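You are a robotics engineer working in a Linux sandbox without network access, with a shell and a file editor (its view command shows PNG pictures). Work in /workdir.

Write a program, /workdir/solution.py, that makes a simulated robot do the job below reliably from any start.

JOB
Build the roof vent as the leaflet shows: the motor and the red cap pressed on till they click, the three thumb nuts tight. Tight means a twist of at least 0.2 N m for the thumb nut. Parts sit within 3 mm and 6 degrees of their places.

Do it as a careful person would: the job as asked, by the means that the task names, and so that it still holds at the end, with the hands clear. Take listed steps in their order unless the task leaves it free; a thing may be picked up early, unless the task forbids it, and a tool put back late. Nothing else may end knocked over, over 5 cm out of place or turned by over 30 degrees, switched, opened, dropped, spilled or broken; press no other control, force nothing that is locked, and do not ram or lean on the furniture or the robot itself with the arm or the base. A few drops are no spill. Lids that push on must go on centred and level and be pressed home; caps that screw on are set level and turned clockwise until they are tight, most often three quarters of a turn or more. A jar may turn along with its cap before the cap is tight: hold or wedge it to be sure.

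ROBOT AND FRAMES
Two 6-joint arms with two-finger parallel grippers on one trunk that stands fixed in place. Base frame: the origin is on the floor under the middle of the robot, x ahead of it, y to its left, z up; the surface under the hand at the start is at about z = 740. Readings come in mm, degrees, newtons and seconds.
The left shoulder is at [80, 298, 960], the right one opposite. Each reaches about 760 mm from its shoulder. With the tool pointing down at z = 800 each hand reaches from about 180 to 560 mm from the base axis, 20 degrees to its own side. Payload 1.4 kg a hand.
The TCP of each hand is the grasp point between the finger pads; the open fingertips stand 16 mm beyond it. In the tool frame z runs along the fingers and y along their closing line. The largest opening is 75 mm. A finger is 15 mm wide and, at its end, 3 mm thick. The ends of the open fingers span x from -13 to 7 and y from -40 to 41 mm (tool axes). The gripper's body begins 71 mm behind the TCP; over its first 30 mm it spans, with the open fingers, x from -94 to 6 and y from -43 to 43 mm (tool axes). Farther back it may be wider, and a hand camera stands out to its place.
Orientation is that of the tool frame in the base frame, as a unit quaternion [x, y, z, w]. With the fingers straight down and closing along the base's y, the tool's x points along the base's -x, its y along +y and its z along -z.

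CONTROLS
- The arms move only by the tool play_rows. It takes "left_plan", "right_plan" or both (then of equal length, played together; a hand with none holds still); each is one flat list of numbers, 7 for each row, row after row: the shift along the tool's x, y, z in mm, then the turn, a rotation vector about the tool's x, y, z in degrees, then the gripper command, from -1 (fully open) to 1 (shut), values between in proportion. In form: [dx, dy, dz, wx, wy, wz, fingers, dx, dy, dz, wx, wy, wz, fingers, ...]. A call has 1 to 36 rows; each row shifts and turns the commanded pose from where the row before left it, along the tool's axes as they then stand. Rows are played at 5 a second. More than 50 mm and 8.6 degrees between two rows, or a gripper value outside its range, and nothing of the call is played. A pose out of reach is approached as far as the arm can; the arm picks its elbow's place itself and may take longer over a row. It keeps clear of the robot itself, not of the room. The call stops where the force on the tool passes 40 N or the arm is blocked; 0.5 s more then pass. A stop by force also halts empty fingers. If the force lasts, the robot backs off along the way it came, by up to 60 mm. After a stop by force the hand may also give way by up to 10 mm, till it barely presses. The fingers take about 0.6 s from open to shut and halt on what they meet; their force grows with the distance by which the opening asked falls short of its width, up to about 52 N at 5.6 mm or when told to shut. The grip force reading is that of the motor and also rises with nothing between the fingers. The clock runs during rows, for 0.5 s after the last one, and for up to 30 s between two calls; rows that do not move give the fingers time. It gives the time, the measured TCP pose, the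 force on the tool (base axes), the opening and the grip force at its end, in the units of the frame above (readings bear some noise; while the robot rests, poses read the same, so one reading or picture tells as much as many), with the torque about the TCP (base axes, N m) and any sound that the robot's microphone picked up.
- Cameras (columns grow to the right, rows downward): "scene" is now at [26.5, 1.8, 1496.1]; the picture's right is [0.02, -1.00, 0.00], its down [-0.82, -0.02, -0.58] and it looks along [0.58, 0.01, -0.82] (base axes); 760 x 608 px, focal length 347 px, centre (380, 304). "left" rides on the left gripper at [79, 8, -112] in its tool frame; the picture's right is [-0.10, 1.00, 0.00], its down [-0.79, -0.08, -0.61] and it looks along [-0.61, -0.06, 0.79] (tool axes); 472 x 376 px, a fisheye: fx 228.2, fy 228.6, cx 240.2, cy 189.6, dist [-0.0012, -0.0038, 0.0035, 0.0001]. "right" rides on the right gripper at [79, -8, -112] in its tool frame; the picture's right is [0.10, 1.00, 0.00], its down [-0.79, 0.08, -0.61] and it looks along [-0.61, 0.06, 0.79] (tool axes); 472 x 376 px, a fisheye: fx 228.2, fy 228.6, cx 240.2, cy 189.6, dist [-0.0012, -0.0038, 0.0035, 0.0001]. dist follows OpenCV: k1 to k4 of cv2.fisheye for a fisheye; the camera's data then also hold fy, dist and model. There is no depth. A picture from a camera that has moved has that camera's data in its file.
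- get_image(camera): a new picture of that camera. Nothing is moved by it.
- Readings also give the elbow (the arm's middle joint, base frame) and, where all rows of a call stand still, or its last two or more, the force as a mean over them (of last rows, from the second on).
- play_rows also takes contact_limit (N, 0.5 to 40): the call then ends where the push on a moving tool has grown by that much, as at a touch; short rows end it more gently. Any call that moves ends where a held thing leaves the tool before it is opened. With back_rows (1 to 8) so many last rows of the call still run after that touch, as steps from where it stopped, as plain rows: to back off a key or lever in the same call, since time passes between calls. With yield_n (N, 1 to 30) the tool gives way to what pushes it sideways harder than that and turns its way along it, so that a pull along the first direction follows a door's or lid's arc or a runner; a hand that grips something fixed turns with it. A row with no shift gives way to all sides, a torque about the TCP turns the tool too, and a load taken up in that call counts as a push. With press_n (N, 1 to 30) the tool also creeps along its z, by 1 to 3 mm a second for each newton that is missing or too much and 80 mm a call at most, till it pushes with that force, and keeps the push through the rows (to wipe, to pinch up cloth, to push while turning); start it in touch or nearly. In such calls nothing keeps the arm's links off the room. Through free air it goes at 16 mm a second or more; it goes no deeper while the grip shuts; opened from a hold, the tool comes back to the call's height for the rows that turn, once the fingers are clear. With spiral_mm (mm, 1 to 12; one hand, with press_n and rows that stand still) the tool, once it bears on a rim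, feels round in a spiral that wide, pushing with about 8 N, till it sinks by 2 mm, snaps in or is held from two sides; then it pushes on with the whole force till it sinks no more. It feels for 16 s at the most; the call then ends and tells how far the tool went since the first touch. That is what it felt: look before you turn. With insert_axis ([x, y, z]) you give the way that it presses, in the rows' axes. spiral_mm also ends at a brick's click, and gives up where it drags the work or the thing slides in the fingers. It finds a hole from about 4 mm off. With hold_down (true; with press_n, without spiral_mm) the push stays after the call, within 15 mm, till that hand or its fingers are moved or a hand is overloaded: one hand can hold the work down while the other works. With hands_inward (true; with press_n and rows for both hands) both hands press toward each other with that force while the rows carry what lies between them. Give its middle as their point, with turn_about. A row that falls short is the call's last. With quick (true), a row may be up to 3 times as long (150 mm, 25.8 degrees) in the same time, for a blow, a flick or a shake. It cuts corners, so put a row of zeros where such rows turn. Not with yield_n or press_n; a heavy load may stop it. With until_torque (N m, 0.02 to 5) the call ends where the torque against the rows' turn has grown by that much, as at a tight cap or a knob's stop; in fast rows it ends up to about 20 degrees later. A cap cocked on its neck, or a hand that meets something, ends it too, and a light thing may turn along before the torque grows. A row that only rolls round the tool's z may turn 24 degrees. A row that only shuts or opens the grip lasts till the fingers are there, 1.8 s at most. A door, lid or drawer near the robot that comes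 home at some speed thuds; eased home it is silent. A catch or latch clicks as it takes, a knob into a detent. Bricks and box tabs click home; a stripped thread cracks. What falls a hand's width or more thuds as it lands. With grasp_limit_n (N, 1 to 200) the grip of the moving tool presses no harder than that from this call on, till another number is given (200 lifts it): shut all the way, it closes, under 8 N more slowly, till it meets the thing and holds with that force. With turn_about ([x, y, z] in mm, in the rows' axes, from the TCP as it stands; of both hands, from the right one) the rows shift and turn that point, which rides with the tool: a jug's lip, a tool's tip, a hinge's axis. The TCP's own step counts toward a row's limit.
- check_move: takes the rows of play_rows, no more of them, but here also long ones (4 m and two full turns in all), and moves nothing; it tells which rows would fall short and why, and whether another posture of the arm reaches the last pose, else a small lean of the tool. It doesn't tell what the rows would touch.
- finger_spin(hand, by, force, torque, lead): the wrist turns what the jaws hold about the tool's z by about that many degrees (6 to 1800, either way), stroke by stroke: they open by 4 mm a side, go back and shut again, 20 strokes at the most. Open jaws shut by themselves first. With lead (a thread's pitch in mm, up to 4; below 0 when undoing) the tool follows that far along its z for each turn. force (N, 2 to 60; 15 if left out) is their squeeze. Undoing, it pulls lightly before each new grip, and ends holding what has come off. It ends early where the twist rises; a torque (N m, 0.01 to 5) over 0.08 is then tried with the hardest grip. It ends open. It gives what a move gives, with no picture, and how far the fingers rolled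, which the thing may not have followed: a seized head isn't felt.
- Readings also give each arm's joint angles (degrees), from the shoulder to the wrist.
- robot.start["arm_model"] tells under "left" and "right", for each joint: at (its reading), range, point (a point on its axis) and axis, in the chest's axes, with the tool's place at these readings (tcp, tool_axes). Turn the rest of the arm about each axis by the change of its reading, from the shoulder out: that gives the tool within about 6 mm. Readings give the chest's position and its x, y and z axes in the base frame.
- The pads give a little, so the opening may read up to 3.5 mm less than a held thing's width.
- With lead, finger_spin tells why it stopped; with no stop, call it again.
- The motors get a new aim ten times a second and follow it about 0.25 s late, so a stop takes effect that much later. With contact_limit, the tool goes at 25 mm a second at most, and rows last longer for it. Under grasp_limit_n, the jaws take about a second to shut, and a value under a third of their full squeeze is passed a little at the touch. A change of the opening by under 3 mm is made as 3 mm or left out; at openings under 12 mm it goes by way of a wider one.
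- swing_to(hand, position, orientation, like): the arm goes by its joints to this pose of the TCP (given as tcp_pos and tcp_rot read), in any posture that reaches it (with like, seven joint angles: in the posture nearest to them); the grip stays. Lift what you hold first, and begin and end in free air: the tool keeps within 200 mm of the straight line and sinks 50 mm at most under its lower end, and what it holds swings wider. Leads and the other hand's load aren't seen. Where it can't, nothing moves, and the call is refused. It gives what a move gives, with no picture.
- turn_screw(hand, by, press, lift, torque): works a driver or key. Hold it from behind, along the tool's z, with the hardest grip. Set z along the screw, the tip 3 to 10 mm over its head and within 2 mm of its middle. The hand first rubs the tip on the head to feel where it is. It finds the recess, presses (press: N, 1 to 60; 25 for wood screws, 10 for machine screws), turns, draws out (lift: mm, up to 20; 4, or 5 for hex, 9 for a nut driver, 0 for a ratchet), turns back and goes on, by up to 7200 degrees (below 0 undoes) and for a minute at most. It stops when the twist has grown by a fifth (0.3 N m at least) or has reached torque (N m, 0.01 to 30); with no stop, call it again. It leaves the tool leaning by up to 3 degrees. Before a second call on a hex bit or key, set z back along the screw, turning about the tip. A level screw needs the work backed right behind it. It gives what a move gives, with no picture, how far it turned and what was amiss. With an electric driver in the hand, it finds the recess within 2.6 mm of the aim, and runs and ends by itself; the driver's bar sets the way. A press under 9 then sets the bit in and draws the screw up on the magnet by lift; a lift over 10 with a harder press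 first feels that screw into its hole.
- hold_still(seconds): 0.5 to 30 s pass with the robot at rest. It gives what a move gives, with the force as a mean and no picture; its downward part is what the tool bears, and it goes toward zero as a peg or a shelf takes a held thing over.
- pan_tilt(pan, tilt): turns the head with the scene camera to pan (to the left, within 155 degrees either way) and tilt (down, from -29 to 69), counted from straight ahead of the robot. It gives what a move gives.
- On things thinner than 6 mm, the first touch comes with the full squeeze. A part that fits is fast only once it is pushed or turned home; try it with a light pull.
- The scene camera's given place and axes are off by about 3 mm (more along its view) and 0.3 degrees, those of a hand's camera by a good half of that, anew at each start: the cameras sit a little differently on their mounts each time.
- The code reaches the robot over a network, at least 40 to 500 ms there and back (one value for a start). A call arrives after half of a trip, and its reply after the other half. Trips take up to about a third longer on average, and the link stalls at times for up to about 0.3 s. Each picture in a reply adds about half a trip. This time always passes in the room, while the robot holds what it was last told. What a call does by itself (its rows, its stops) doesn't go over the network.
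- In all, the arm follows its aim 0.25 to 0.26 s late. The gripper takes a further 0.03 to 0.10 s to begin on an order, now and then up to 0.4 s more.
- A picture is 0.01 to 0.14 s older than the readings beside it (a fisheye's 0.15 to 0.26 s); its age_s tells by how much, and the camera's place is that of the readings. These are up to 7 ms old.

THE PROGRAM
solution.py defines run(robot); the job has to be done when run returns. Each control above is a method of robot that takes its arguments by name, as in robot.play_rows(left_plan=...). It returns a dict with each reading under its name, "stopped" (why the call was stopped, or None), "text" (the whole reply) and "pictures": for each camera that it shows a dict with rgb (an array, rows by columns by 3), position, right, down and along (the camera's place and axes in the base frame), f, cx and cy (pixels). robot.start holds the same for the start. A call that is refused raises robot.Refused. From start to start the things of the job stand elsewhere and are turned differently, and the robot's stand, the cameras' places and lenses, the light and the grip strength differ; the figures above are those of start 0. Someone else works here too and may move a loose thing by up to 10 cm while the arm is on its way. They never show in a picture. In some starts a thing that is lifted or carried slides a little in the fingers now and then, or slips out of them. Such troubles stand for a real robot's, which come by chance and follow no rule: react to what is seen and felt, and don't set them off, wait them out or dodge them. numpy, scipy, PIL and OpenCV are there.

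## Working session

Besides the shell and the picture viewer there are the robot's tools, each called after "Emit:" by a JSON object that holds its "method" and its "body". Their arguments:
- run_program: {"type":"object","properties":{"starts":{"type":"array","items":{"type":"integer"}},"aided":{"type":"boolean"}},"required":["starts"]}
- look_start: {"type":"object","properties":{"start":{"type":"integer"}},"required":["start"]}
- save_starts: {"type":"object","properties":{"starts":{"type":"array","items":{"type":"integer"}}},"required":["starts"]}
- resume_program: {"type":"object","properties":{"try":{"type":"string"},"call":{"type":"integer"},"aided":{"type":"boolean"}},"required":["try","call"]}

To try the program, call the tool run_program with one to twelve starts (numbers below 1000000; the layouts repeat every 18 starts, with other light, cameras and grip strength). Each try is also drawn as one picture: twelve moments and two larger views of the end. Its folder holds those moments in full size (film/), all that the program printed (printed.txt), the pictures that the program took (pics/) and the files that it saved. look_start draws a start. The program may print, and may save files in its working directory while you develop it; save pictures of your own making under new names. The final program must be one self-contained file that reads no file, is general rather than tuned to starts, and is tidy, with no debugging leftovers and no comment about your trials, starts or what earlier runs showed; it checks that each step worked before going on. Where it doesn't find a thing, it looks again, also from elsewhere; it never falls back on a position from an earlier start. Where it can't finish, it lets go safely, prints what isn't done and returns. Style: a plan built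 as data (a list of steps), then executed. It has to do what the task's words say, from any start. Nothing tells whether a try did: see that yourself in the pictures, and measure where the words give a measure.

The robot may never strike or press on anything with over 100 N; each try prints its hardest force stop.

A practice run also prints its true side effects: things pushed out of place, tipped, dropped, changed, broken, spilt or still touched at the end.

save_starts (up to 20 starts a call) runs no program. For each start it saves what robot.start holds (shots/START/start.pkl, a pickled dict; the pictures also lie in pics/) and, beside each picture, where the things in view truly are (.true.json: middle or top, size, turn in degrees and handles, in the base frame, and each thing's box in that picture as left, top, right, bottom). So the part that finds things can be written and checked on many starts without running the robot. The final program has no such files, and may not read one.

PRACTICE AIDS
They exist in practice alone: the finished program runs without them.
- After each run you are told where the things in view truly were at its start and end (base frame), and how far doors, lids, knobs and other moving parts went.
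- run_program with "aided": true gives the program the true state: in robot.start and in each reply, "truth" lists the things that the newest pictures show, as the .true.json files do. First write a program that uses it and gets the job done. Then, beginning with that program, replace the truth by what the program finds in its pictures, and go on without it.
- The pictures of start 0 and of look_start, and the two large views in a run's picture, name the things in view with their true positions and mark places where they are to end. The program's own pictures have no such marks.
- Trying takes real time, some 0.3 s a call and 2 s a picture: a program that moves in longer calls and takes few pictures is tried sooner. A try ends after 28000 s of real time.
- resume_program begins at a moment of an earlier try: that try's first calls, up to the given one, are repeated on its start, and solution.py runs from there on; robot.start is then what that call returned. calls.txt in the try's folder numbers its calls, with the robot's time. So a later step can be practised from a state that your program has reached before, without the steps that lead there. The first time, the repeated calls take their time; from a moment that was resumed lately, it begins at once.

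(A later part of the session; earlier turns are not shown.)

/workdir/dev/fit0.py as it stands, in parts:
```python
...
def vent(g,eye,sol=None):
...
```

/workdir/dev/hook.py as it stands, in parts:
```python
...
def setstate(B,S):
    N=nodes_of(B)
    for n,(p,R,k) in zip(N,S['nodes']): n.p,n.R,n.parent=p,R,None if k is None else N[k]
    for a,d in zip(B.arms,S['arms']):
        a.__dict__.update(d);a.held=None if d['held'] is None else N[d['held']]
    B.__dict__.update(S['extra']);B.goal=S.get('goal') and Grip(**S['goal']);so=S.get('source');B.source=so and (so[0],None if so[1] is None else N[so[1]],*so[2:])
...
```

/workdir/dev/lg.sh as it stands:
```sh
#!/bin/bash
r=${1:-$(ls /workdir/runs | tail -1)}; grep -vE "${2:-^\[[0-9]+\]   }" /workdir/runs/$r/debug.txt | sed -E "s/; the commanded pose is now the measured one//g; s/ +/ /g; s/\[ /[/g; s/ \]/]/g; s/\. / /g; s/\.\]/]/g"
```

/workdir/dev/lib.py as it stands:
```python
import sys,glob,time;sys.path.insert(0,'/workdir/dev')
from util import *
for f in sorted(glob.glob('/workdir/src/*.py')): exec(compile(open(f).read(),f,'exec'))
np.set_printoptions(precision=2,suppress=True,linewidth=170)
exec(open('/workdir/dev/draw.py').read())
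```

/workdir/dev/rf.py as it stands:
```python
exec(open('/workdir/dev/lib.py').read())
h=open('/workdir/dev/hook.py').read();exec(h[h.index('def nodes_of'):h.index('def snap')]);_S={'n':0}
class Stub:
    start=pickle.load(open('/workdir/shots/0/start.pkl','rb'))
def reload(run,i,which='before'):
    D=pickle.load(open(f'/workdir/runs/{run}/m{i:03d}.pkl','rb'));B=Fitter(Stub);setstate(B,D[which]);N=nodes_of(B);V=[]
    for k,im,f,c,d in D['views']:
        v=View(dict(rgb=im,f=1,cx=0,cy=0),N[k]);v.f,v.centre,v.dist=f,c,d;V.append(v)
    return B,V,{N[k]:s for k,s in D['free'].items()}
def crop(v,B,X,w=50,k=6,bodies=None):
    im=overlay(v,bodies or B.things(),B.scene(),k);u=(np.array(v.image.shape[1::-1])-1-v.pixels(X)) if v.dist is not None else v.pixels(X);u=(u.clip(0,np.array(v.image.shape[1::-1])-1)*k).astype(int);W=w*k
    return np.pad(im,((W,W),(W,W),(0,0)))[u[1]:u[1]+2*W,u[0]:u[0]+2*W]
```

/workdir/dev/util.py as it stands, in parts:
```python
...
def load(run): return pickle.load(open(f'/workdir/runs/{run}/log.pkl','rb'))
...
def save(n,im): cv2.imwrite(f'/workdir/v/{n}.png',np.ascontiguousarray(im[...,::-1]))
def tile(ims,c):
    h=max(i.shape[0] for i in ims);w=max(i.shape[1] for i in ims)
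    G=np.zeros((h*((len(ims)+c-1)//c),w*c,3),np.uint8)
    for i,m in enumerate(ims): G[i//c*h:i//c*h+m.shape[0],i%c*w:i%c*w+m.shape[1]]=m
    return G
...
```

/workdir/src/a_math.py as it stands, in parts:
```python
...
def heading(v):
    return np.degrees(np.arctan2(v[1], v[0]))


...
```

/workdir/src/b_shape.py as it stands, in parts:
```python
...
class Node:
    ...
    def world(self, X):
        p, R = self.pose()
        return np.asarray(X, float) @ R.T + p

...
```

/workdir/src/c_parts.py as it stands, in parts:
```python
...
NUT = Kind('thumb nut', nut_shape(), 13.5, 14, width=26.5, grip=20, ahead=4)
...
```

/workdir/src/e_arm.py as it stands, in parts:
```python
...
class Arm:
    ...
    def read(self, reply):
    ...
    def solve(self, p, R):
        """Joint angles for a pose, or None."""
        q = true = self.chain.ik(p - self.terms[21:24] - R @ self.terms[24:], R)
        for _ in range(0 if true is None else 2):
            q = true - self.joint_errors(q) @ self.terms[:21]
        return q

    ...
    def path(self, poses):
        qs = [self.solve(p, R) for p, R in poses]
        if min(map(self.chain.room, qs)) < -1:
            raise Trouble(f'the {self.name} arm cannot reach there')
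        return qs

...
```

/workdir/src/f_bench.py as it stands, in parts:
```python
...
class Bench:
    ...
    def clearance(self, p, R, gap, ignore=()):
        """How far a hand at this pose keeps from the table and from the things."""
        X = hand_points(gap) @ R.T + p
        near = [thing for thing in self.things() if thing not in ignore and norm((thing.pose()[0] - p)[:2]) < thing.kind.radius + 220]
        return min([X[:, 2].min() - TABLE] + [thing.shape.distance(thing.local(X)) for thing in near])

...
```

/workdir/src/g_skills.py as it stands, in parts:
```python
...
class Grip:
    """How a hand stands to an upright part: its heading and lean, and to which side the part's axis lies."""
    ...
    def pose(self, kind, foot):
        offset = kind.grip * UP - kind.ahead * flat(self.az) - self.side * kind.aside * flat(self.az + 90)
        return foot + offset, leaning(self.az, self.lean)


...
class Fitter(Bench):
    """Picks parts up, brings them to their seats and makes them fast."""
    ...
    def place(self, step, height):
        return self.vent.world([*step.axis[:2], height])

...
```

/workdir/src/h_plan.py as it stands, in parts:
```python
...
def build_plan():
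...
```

View /workdir/v/b.png

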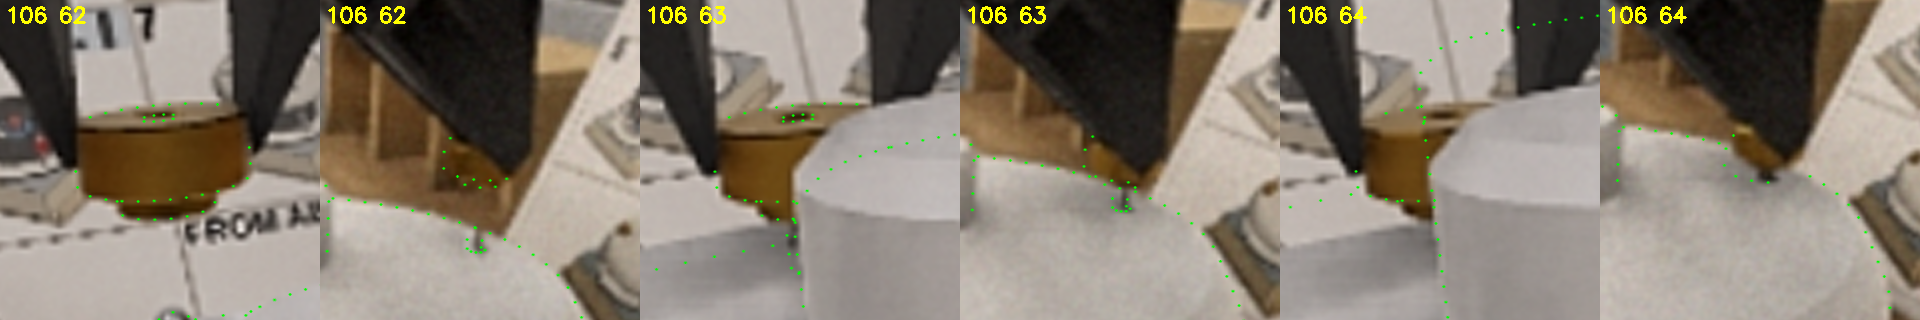

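View /workdir/runs/024_start106/film.png

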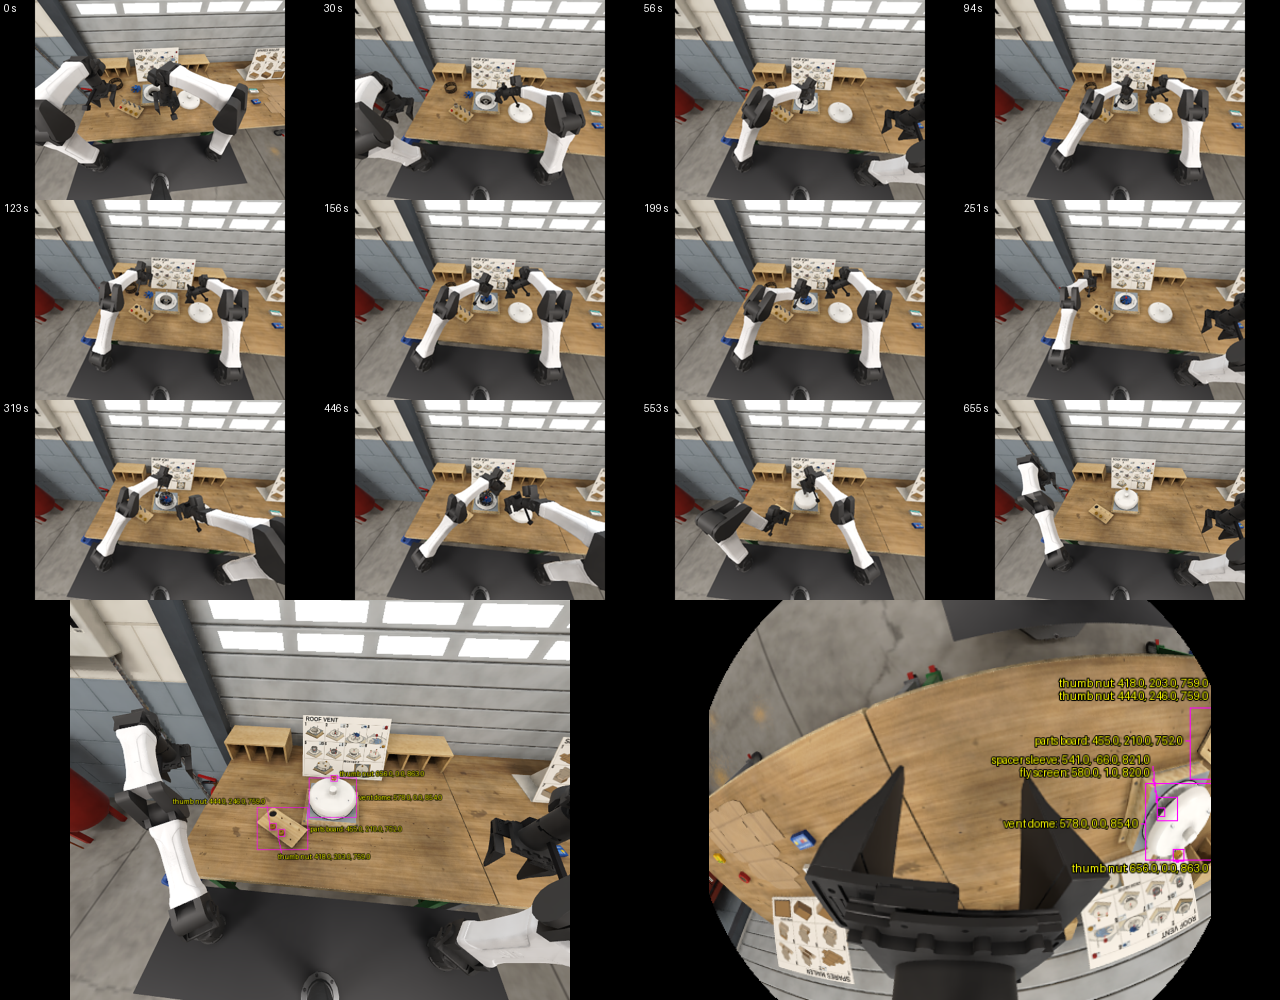

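```bash
cd /workdir && cat > dev/jq.py <<'E'
import sys,pickle,numpy as np
np.set_printoptions(precision=1,suppress=True,linewidth=200)
run,arm,a,b=sys.argv[1],sys.argv[2],int(sys.argv[3]),int(sys.argv[4])
for n,name,k,r in pickle.load(open(f'/workdir/runs/{run}/calls.pkl','rb')):
    if a<=n<=b and name!='get_image' and (arm+'_plan' in k or name!='play_rows'):
        print(n,name[:5],len(k.get(arm+'_plan',[]))//7,'t',r['t'],np.delete(r[arm+'_joint angles'],2),np.array(r[arm+'_tcp_pos']),np.array(r[arm+'_contact_force']),r[arm+'_finger_gap'],r['stopped'] or '')
E
python dev/jq.py 024_start106 left 254 282; dev/lg.sh 024_start109 '  pulse' | tail -22 | cut -c1-200
```

```text
254 play_ 7 t 566.0 [ 24.2  22.2 153.8 -47.3  91.8   2.3] [386.4 157.  779.1] [0.6 1.1 0.2] 25.6 
255 play_ 8 t 568.5 [ 24.3  14.7 153.  -38.5  91.9   2.3] [385.8 156.5 802.7] [-0.4  0.4  0. ] 25.6 
257 play_ 22 t 579.6 [ 29.9  66.9  30.3  33.7 104.   13.4] [652.   -4.9 904.6] [-2.   3.1 -0.8] 25.6 
261 play_ 6 t 588.9 [ 29.9  72.2  20.   38.9 103.5  13.6] [655.   -8.9 902.5] [-2.6  2.4 -0.1] 25.5 
262 play_ 2 t 590.2 [ 29.9  72.5  19.5  39.6 104.   13.6] [654.2  -7.3 900.6] [-4.2  1.  -1. ] 25.5 
263 play_ 2 t 591.4 [ 30.   75.6  16.4  40.6 104.4  13.7] [654.5  -6.7 884.5] [ 1.8  0.1 -1.2] 25.3 
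264 play_ 2 t 592.9 [ 30.   73.4  20.2  38.4 104.5  13.9] [655.3  -6.9 888.9] [0.5 0.2 2.2] 25.3 
265 play_ 2 t 594.3 [ 30.   73.2  20.6  38.7 104.5  13.9] [653.9  -6.3 887.9] [-2.   0.9 -1.1] 25.3 
266 play_ 2 t 595.6 [ 30.   74.6  16.5  41.4 104.4  14. ] [653.   -6.8 892.9] [-0.8  1.3  0.9] 25.3 
267 play_ 2 t 596.9 [ 30.1  73.2  18.7  39.4 104.8  14.1] [655.8  -8.2 899.6] [-1.   0.  -0.5] 25.3 
268 play_ 2 t 598.1 [ 30.1  76.6  15.   44.6 105.6  14.2] [645.1  -0.  873.9] [-0.3  0.5 -1.1] 25.3 
269 play_ 2 t 599.5 [ 30.2  74.6  17.5  40.8 105.5  14.6] [653.   -5.8 888.9] [-1.   0.  -1.7] 25.3 
272 play_ 7 t 604.0 [ 30.2  75.7  16.4  41.6 105.5  14.6] [651.5  -5.7 881.6] [-1.4  1.7 -1.2] 25.3 
273 play_ 21 t 609.0 [ 30.4  76.7  15.2  42.  105.8  14.7] [651.1  -6.6 877.8] [-1.4  1.3  6.3] 25.3 
276 play_ 19 t 616.1 [ 23.2  75.5  17.4  41.1  71.2 -19.1] [655.1   2.1 879.4] [-0.5  0.7  1.7] 25.4 
277 play_ 3 t 617.6 [ 23.3  79.6  13.   44.8  71.2 -19.4] [646.9   3.3 854.6] [-0.3  0.2 -2.3] 38.4 
278 play_ 3 t 619.0 [ 23.4  74.3  17.5  36.6  71.  -19.3] [667.8  -7.2 904.6] [-2.1  0.8  4.2] 54.3 
279 play_ 15 t 623.4 [26.4 76.7 -0.2 52.6 88.7  0.2] [649.2   3.3 950.6] [-2.4  1.5 -2.1] 75.0 
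281 play_ 29 t 631.3 [-31.2  65.9   1.7  87.8  90.6  -8.8] [504.9 579.2 979.7] [-0.8 -1.1 -1.9] 75.0 stopped in row 29 (left hand): the arm was blocked; the commanded pose is now the measured one
282 swing 0 t 633.1 [-31.2  64.4   2.6  86.   90.6  -8.8] [509.6 581.7 990.9] [1.7 1.3 3.5] 75.0 
[282] move l to [660 1 885] err [-2 0.6 0.5] eq [0.1 -1.6 3 -1.2 0.2 -0.1] F [1 -2 -1] gap 25.3
[287] trim True 5 [-0.7 0.3 -0.7] [0.5 -0.2 0]
[289] M72 l[-0.1 0.5 -2.2][0.1 0.2 0.2] r[-0.1 -0 0.2][-0 -0 0] nut 0[0.4 -0.3 -0.1][-0.1 -0.6 0.1] 0.58/35 vent 0.97/167
[289] sight foot [-1.1 0.5 118.7] ax [-0.01 -0.01] F [0 0 0] gap 25.3 TRUE [654 1 126] y-93 t2 f118
[289] align foot [-1.1 0.5 118.7] ax [-0.01 -0.01] F [0 0 0] gap 25.3 
[290] dip[2.9] foot [-0.3 0 114.2] ax [-0.01 -0.01] F [-2 2 0] gap 25.3 
[291] wiggle[] foot [-2.2 1 112.3] ax [-0 -0.01] F [0 -1 8] gap 25.3 
[293] M73 l[-0.1 -0.4 -0.1][-0.1 0 -0] r[-0.1 0 0.1][-0 -0 0] nut 0[-0.3 -0.2 0.4][0.3 -0.3 -0.4] 0.54/32 vent 0.96/158
[293] sight foot [-1.8 0.3 112.1] ax [-0.01 -0] F [0 -1 8] gap 25.3 TRUE [656 0 123] y-93 t0 f116
[293] RECOVER nut 0 Trouble('the left arm cannot reach there') ['carry_out', 'install', 'thread', 'path']
[293] SNAP rec293 t 553.8
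[294] jaws (75,) gap 75.0 grip 0.0 F [0 0 0]
[295] move r to [240 -450 999] err [-0.1 0.1 -0.7] eq [-0.1 0 0.1 -0.1 -0.2 0] F [-1 0 0] gap 75.0
[296] SEEN thumb nut [460 168 768] yaw -93.0 tilt 4
[296] move l to [468 168 785] err [-4.2 2 -3.5] eq [-0.2 0.1 0.4 0.4 -0.4 -0.3] F [0 0 0] gap 25.3
[301] trim True 5 [-0 0 -0.4] [0.1 -0.5 -0.3]
[302] move l to [468 168 769] err [0.8 -0.3 7.9] eq [-0 -1.6 -0.1 1.4 -0.1 0] F [-5 1 8] gap 25.3
[303] jaws (38.5,) gap 38.4 grip 0.0 F [0 0 0]
[304] move l to [468 168 777] err [-0.1 0 -0.1] eq [0 0 0 0 -0 0] F [0 -1 0] gap 38.4
[305] jaws (50.4,) gap 50.4 grip 0.1 F [1 0 0]
[306] move l to [240 450 1000] err [-0.1 2.3 -0.1] eq [-0.2 0.1 -0.1 -0.2 0.3 -0.4] F [1 1 1] gap 50.4
[306] END robot t 581.4 real 1152 cpu 102
```

```bash
cd /workdir && cat > dev/far.py <<'E'
exec(open('/workdir/dev/rf.py').read())
B=Fitter(Stub);S=pickle.load(open('/workdir/runs/024_start106/snap_nut0.pkl','rb'));setstate(B,S)
A=B.left;print(A.terms.round(1),B.vent.p,heading(B.vent.R[:,0]))
st=build_plan()[8];foot=B.place(st,113);nut=B.parts['nut 0']
def margin(q):
    if q is None: return None
    b=np.radians(q[2]-13.76);return 516.2-np.sqrt(264**2+252.2**2+2*264*252.2*np.cos(b))
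azs=range(20,-101,-6)
print('   ',*[f'{a:7d}' for a in azs])
for lean in range(44,84,3):
    row=[]
    for az in azs:
        p,R=Grip(az,lean).pose(NUT,foot);q=A.solve(p,R);m=margin(q)
        row.append('      .' if m is None else f'{m:3.0f}/{B.clearance(p,R,40,[nut]):3.0f}')
    print(lean,'',*row)
E
python dev/far.py; for r in runs/024_start1*; do python - <<E
import pickle,numpy as np
S=pickle.load(open('$r/snap_sleeve0.pkl','rb')) if __import__('os').path.exists('$r/snap_sleeve0.pkl') else None
if S: print('$r'[-3:],S['nodes'][0][0].round(1),np.degrees(np.arctan2(S['nodes'][0][1][1,0],S['nodes'][0][1][0,0])).round(1),S['arms'][0]['terms'][[0,1,2,3,4,5,6,7,8,21,22,23]].round(1))
E
done
```

```text
[ 0.2 -1.7 -0.3  2.2  0.8 -1.  -1.4  0.  -0.2 -0.  -0.   0.1  0.   0.  -0.  -0.   0.  -0.  -0.1 -0.1  0.1  4.6 -0.2 -3.8  0.8  0.   0.4] [577.76   0.51 740.  ] 0.08507972438423961
         20      14       8       2      -4     -10     -16     -22     -28     -34     -40     -46     -52     -58     -64     -70     -76     -82     -88     -94    -100
44        .       .       .       .       .       .       .       .       .       .       .       .       .       .       .       .       .       .       .       .       .
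47        .       .       .       .       .   5/  7   9/  7  11/  7  11/  6  10/  6   7/  6   3/  5       .       .       .       .       .       .       .       .       .
50        .       .       .   3/  8  10/  8  16/  8  20/  7  23/  7  23/  7  22/  6  19/  6  14/  6   8/  6       .       .       .       .       .       .       .       .
53        .       .   3/  5  13/  4  21/  5  27/  5  31/  5  34/  6  34/  6  33/  7  30/  7  25/  6  18/  6  10/  6       .       .       .       .       .       .       .
56        .   0/ -3  13/ -3  23/ -3  31/ -3  38/ -3  42/ -3  45/ -2  45/ -2  44/ -1  41/  1  36/  7  28/  7  19/  6   8/  6       .       .       .       .       .       .
59        .   9/-11  22/-11  32/-11  41/-11  48/-11  52/-11  55/-10  56/ -9  54/ -9  51/ -4  45/  2  38/  7  29/  7  17/  7   4/  6       .       .       .       .       .
62    2/-12  18/-12  31/-12  42/-12  50/-12  57/-12  62/-12  65/-12  65/-10  64/-10  60/ -8  55/ -3  47/  4  38/  8  26/  7  12/  7       .       .       .       .       .
65   10/-12  26/-12  39/-13  50/-13  59/-13  66/-13  71/-12  74/-13  74/-13  73/-12  69/-11  64/ -7  56/ -0  46/  7  34/  8  20/  8   3/  7       .       .       .       .
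68   18/-13  33/-13  47/-13  58/-13  67/-13  74/-13  79/-13  82/-12  83/-12  81/-12  78/-11  72/-10  64/ -5  54/  2  42/  9  28/  8  11/  8       .       .       .       .
71   25/-13  40/-14  54/-14  65/-14  75/-14  82/-14  87/-13  90/-13  91/-13  89/-13  85/-12  79/-11  71/ -8  61/ -2  49/  6  35/  9  18/  9       .       .       .       .
74   31/-12  47/-12  60/-12  72/-12  81/-12  89/-12  94/-12  97/-12  97/-12  96/-11  92/-10  86/ -9  78/ -8  68/ -5  56/  2  41/  9  25/ 10   5/  9       .       .       .
77   37/-10  53/-10  66/-10  77/-11  87/-11  94/-11 100/-10 103/-10 103/ -9 102/ -9  98/ -7  92/ -4  84/ -3  73/ -1  61/  0  47/  7  31/ 10  12/ 10       .       .       .
80   42/-11  57/-12  71/-12  82/-12  92/-12  99/-12 105/-11 108/-11 109/-11 107/-10 103/ -9  97/ -5  88/ -1  78/ -1  66/  0  52/  6  36/ 11  18/ 11       .       .       .
83   46/-12  61/-12  74/-12  86/-12  96/-13 103/-12 109/-12 112/-12 113/-12 111/-12 107/-12 101/ -7  92/ -7  82/ -7  70/ -4  56/  3  40/  8  23/ 12   3/ 11       .       .
100 [575.7  -8.6 740. ] -0.0 [ 0.3 -1.  -0.   2.   0.7 -2.6 -0.8  0.3 -0.3  1.7 -8.3 -3.8]
101 [578.2  -6.9 740. ] -0.2 [ 0.1 -1.1  0.4  3.6 -1.5 -1.  -1.   0.1 -0.1 14.7 -0.8 -1.6]
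102 [ 5.788e+02 -3.000e-01  7.400e+02] -0.0 [-0.3 -0.9 -0.5  1.1 -0.7  2.  -0.5 -0.7 -0.6  4.2  1.  -2.2]
103 [581.6 106.7 740. ] 0.0 [-0.1 -0.9 -0.1  1.3 -0.6 -1.2 -0.7 -0.  -0.2  6.2  7.6 -2.4]
104 [583.9  -1.7 740. ] 0.0 [ 0.4 -0.9  0.1 -0.5  1.7  1.  -0.6  0.  -0.2  1.7 -2.4 -1.1]
105 [580.6   1.6 740. ] 0.1 [ 0.2 -1.   0.2  0.4  0.4 -1.9 -0.8 -0.1 -0.3  2.9  0.6 -0.6]
106 [5.778e+02 5.000e-01 7.400e+02] 0.1 [ 0.3 -1.2 -0.1  2.   0.9 -0.9 -0.9 -0.  -0.4  4.8 -0.1 -3.3]
107 [587.2   4.7 740. ] -0.2 [ 1.  -0.9  0.1  3.1  1.4  3.4 -0.7  0.1 -0.4 20.1  9.1 -2.9]
109 [5.866e+02 5.000e-01 7.400e+02] 0.1 [ 0.4 -0.5 -0.4 -1.2  2.2  0.3 -0.4 -0.1 -0.5 -1.1 -2.1  0.3]
110 [574.5   0.8 740. ] 0.1 [ 0.3 -1.2  0.   1.9  1.1 -0.7 -1.1  0.1 -0.5  1.8  0.  -2.2]
111 [583.6  -6.1 740. ] -0.2 [-0.2 -0.9 -0.4 -1.2 -1.3  1.7 -1.  -0.1 -0.1 -2.  -0.5  0.6]
```

```bash
cd /workdir && python - <<'E'
exec(open('/workdir/dev/rf.py').read())
ims=[]
for run,i in (('024_start109',72),('024_start109',73),('024_start106',63),('024_start106',64)):
    B,V,F=reload(run,i,'after');m=B.parts['nut 0']
    for v in V: ims.append(crop(v,B,m.world([0,0,7]),30,8))
save('a',tile(ims,4))
E
python dev/jq.py 024_start109 left 280 294
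```

```text
282 play_ 5 t 540.7 [27.2 71.3 24.8 37.2 94.8  5.7] [655.5   4.9 882. ] [ 0.7 -1.6 -0.9] 25.3 
283 play_ 2 t 541.6 [27.2 70.8 26.4 36.  94.8  5.6] [655.9   4.6 879.9] [ 2.5 -1.6 -0.3] 25.3 
284 play_ 2 t 542.6 [27.2 71.4 25.9 36.2 94.8  5.4] [655.7   4.6 875.3] [ 0.6 -0.1 -1. ] 25.3 
285 play_ 2 t 543.8 [27.3 71.  26.8 35.7 94.9  5.6] [655.2   4.4 875.4] [ 2.5 -0.8  0.3] 25.3 
286 play_ 2 t 544.8 [27.3 71.3 26.1 36.  95.2  5.6] [655.8   4.9 875.4] [-0.2  0.1 -1. ] 25.3 
287 play_ 2 t 545.8 [27.2 71.6 25.3 36.3 95.2  5.6] [656.7   4.5 877.7] [ 0.1 -0.2  0.3] 25.3 
290 play_ 7 t 549.0 [27.3 72.4 24.7 36.2 95.1  5.7] [657.5   4.1 872.8] [-2.4  1.5  0.2] 25.3 
291 play_ 21 t 553.8 [27.3 71.5 26.9 35.4 95.1  5.6] [655.6   5.  870.4] [-0.2 -1.3  8.1] 25.3 
```

View /workdir/v/a.png

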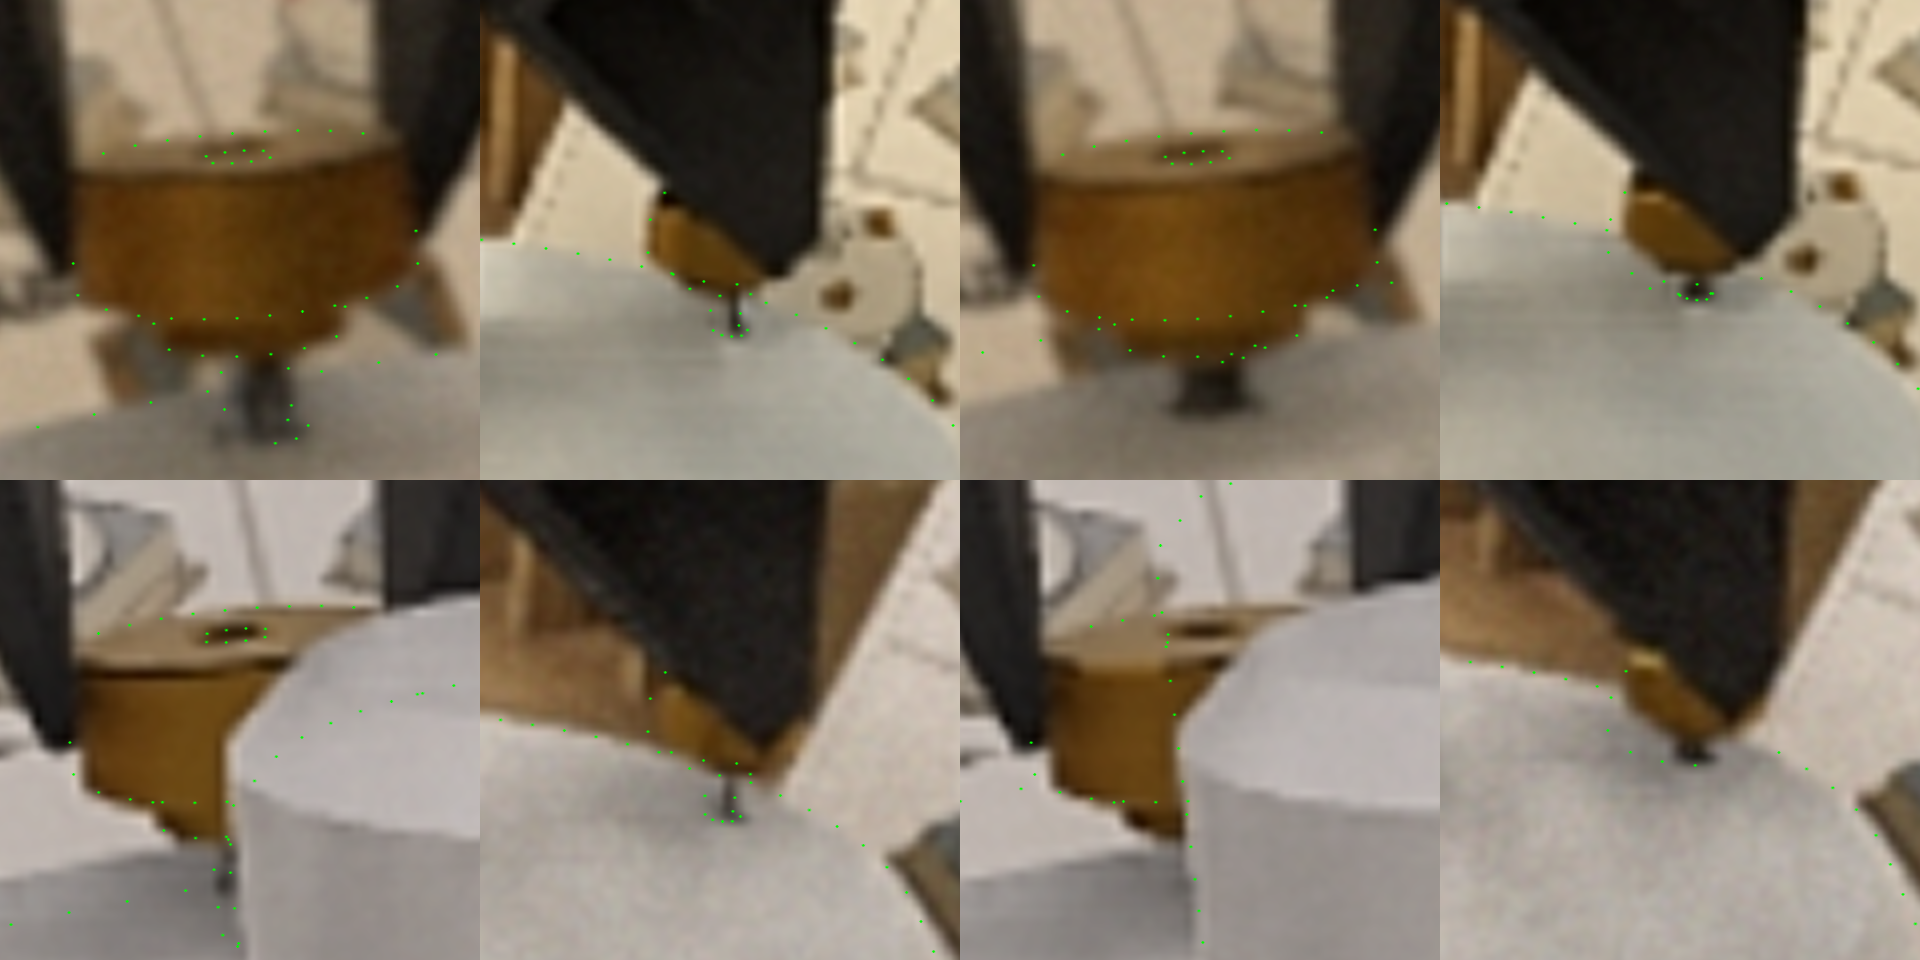

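```bash
cd /workdir && dev/lg.sh 024_start104 | awk '/STEP cap/{f=1} /STEP sleeve 1/{f=0} f' | grep -E "M[0-9]+ |STEP|RECOVER|SURVEY|jaws \(0|INSPECT|SEEN|SLID" | cut -c1-190
```

```text
[71] STEP cap
[73] M20 l[0.4 -1.3 1.4][-0.1 -0.1 -0.2] cap[0 0 0][0 0 0] 0.00/0 vent 0.89/134
[73] RECOVER cap Lost('the red cap is not where it was') ['carry_out', 'install', 'fetch', 'spot', 'recheck']
[77] SURVEY parts board [509 279] -98 0.53; screen [691 379] 4 0.94; dome [569 -235] 36 0.74;
[79] M21 l[-0.3 -1.2 -0.3][-0.3 -0 -0.1] cap[-0.2 0.3 0.1][-0 -0 0] 1.00/13 vent 0.89/122
[81] M22 l[1.1 0.2 0][-0 -0.2 0.1] cap[-0.1 -0.7 -0.3][0.1 -0 -0] 0.85/28 vent 0.68/72
[83] M23 l[0.4 0 0.1][-0 -0.1 0] cap[-0.3 -0.3 -0.1][0.1 -0.1 -0] 0.61/22 vent 0.34/26
[85] jaws (0, 40, 7) gap 17.4 grip 35.6 F [-1 0 0]
[90] M24 l[0.7 0.4 0.2][0.4 -0.3 -0] r[0.1 -0.5 1][0.1 0 -0.1] cap[-0.1 0.6 -0.2][0.2 0.7 -0.4] 0.71/25 vent 0.87/748
[94] M25 l[0.8 1.1 0.1][0.1 -0.1 0.2] r[-0 -0 0.1][-0 0 0] cap[-0 -0.1 -0][0.1 -0.2 -0.2] 0.60/21 vent 0.85/754
[97] M26 l[-0.2 -0 -0.3][0 0.1 -0.1] r[0 0 0.1][-0 0 0] cap[-0.1 0.1 -0][-0.1 -0.4 0.1] 0.74/25 vent 0.85/756
[105] M27 l[-0.1 -0.8 0.1][-0 -0 -0.1] r[0.1 -0.1 0.2][0 -0 0] cap[-0 -0.1 0.8][0.2 0.2 -0] 0.88/44 vent 0.89/738
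[105] INSPECT cap [0.1 86.3] seat 85.5 TRUE [579 0 95] y-139 t0 f86
[105] STEP screen
[107] M28 l[0.4 -0.5 -1.4][-0.2 -0 0] vent 0.00/0 part 0.83/127
[109] M29 l[0.4 -0.3 -0.9][-0.1 -0.1 0] vent 0.00/0 part 0.55/108
[111] M30 l[-0.3 -0.2 0.5][-0 0 -0] vent 0.00/0 part 0.75/121
[113] jaws (0, 40, 7) gap 3.1 grip 51.7 F [-1 0 1]
[118] M31 l[0.6 1 0.6][0.2 -0.1 0.1] r[-0.2 0.2 -0.1][0.1 0 0] screen[-2.6 -1.9 2.3][-0.1 -0.1 0.2] 0.56/137 vent 0.85/497
[122] M32 l[-0.3 -0.6 -0.5][0 0 -0.1] r[0 -0.2 0][0 0 -0] screen[0.4 1.3 -0.5][0.1 0.1 -0.3] 0.67/164 vent 0.84/461
[126] M33 l[1 0.1 1.5][-0.1 -0.2 0.1] r[0.1 -0.1 0][0 -0 -0] screen[-0.4 -0.1 0.1][0.3 -0 0.1] 0.67/161 vent 0.86/496
[132] M34 l[-0.1 0.4 -0.6][0.1 0 0] r[0 -0 -0][0 0 -0] screen[0.7 -0.6 0][0.3 0.4 0.1] 0.51/136 vent 0.83/440
[132] INSPECT screen [0.9 56.1] seat 55 TRUE [580 0 80] y-131 t0 f56
[132] STEP sleeve 0
[134] M35 l[-0.6 -0.3 0.8][0 -0 -0.2] sleeve 0[-0.4 0.1 0][-0.1 -0.1 0] 0.49/18 vent 0.93/241
[136] M36 l[0.4 0.3 0.7][0 -0.1 0] sleeve 0[0.2 0.1 0.1][-0 0.2 0] 0.51/35 vent 0.85/198
[138] M37 l[0.3 -0 0.8][-0 -0.1 0] sleeve 0[0.3 -0.5 -0.1][0.2 0.9 0] 0.55/42 vent 0.68/154
[140] jaws (0, 40, 7) gap 12.9 grip 36.0 F [1 1 0]
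[145] M38 l[0.1 -1.3 0.1][-0 -0.2 -0.3] r[-0.1 -0.6 0.5][0.1 0.1 -0.1] sleeve 0[-1.9 0.2 -0][0.2 1.2 -0.3] 0.47/35 vent 0.89/314
[151] M39 l[1.1 1 0.4][0.1 -0.2 0.1] r[-0.1 -0 0.2][0 0 0] sleeve 0[1.5 -0.9 -1.3][-0.1 -1.4 0.2] 0.45/34 vent 0.87/317
[156] M40 l[0 0.1 -0.4][0 0 -0] r[-0.1 -0.1 0][0 0 0] sleeve 0[-1.1 -0.2 -1][-0.3 -1.1 0.3] 0.51/39 vent 0.87/318
[159] SEEN spacer sleeve [734 -31 746] yaw -142.0 tilt 90
[162] M41 l[0.2 -0.4 -0][-0 -0.1 -0] r[-0.1 -0 -0][0 0 -0] sleeve 0[0.3 0.8 -0.1][-0.1 1.2 -0] 0.43/32 vent 0.88/276
[162] INSPECT sleeve 0 [0.8 68.8] seat 55 TRUE [734 -31 6] y-142 t90 f-3
[162] RECOVER sleeve 0 Trouble('the sleeve is not home') ['carry_out', 'install', 'inspect']
[165] M42 l[-0.3 -0.5 -0.1][0.3 -0.1 -0.2] sleeve 0[-0.2 -0.5 -0][0.2 -0.1 -0] 0.12/4 vent 0.87/66
[165] RECOVER sleeve 0 Lost('the sleeve is not where it was') ['carry_out', 'install', 'fetch', 'spot', 'recheck']
[169] SURVEY parts board [509 279] -98 0.55; dome [569 -235] 36 0.75;
[171] M43 l[-0.2 -0.6 0.2][0.2 -0.1 -0.2] sleeve 0[-0.1 -0.4 0][0.1 -0 0] 0.25/8 vent 0.89/70
[171] RECOVER sleeve 0 Lost('the sleeve is not where it was') ['carry_out', 'install', 'fetch', 'spot', 'recheck']
[174] SURVEY parts board [509 279] -98 0.55; dome [569 -235] 36 0.75;
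[176] M44 l[-0.6 -1.6 0.1][0.2 -0.1 -0.3] sleeve 0[0 0 0][0 -0 0] 0.28/9 vent 0.87/73
```

```bash
cd /workdir && python - <<'E'
exec(open('/workdir/dev/rf.py').read())
ims=[]
for i,w in ((19,'after'),(20,'before'),(20,'after'),(35,'before'),(35,'after'),(37,'after')):
    B,V,F=reload('024_start104',i,w);print(i,w,B.board.p.round(1),round(heading(B.board.R[:,0]),1))
    if i!=19: ims.append(crop(V[0],B,B.board.world([0,0,30]),105,3))
B,V,F=reload('024_start104',38,'after');ims.append(crop(V[0],B,B.parts['sleeve 0'].world([0,0,24]),105,3))
save('a',tile(ims,3))
E
```

```text
19 after [507.2 259.5 740. ] -95.0
20 before [497.2 269.5 740. ] -95.0
20 after [505.1 267.  740. ] -99.1
35 before [507.2 265.9 740. ] -97.6
35 after [507.  265.4 740. ] -97.6
37 after [508.6 266.3 740. ] -98.4
```

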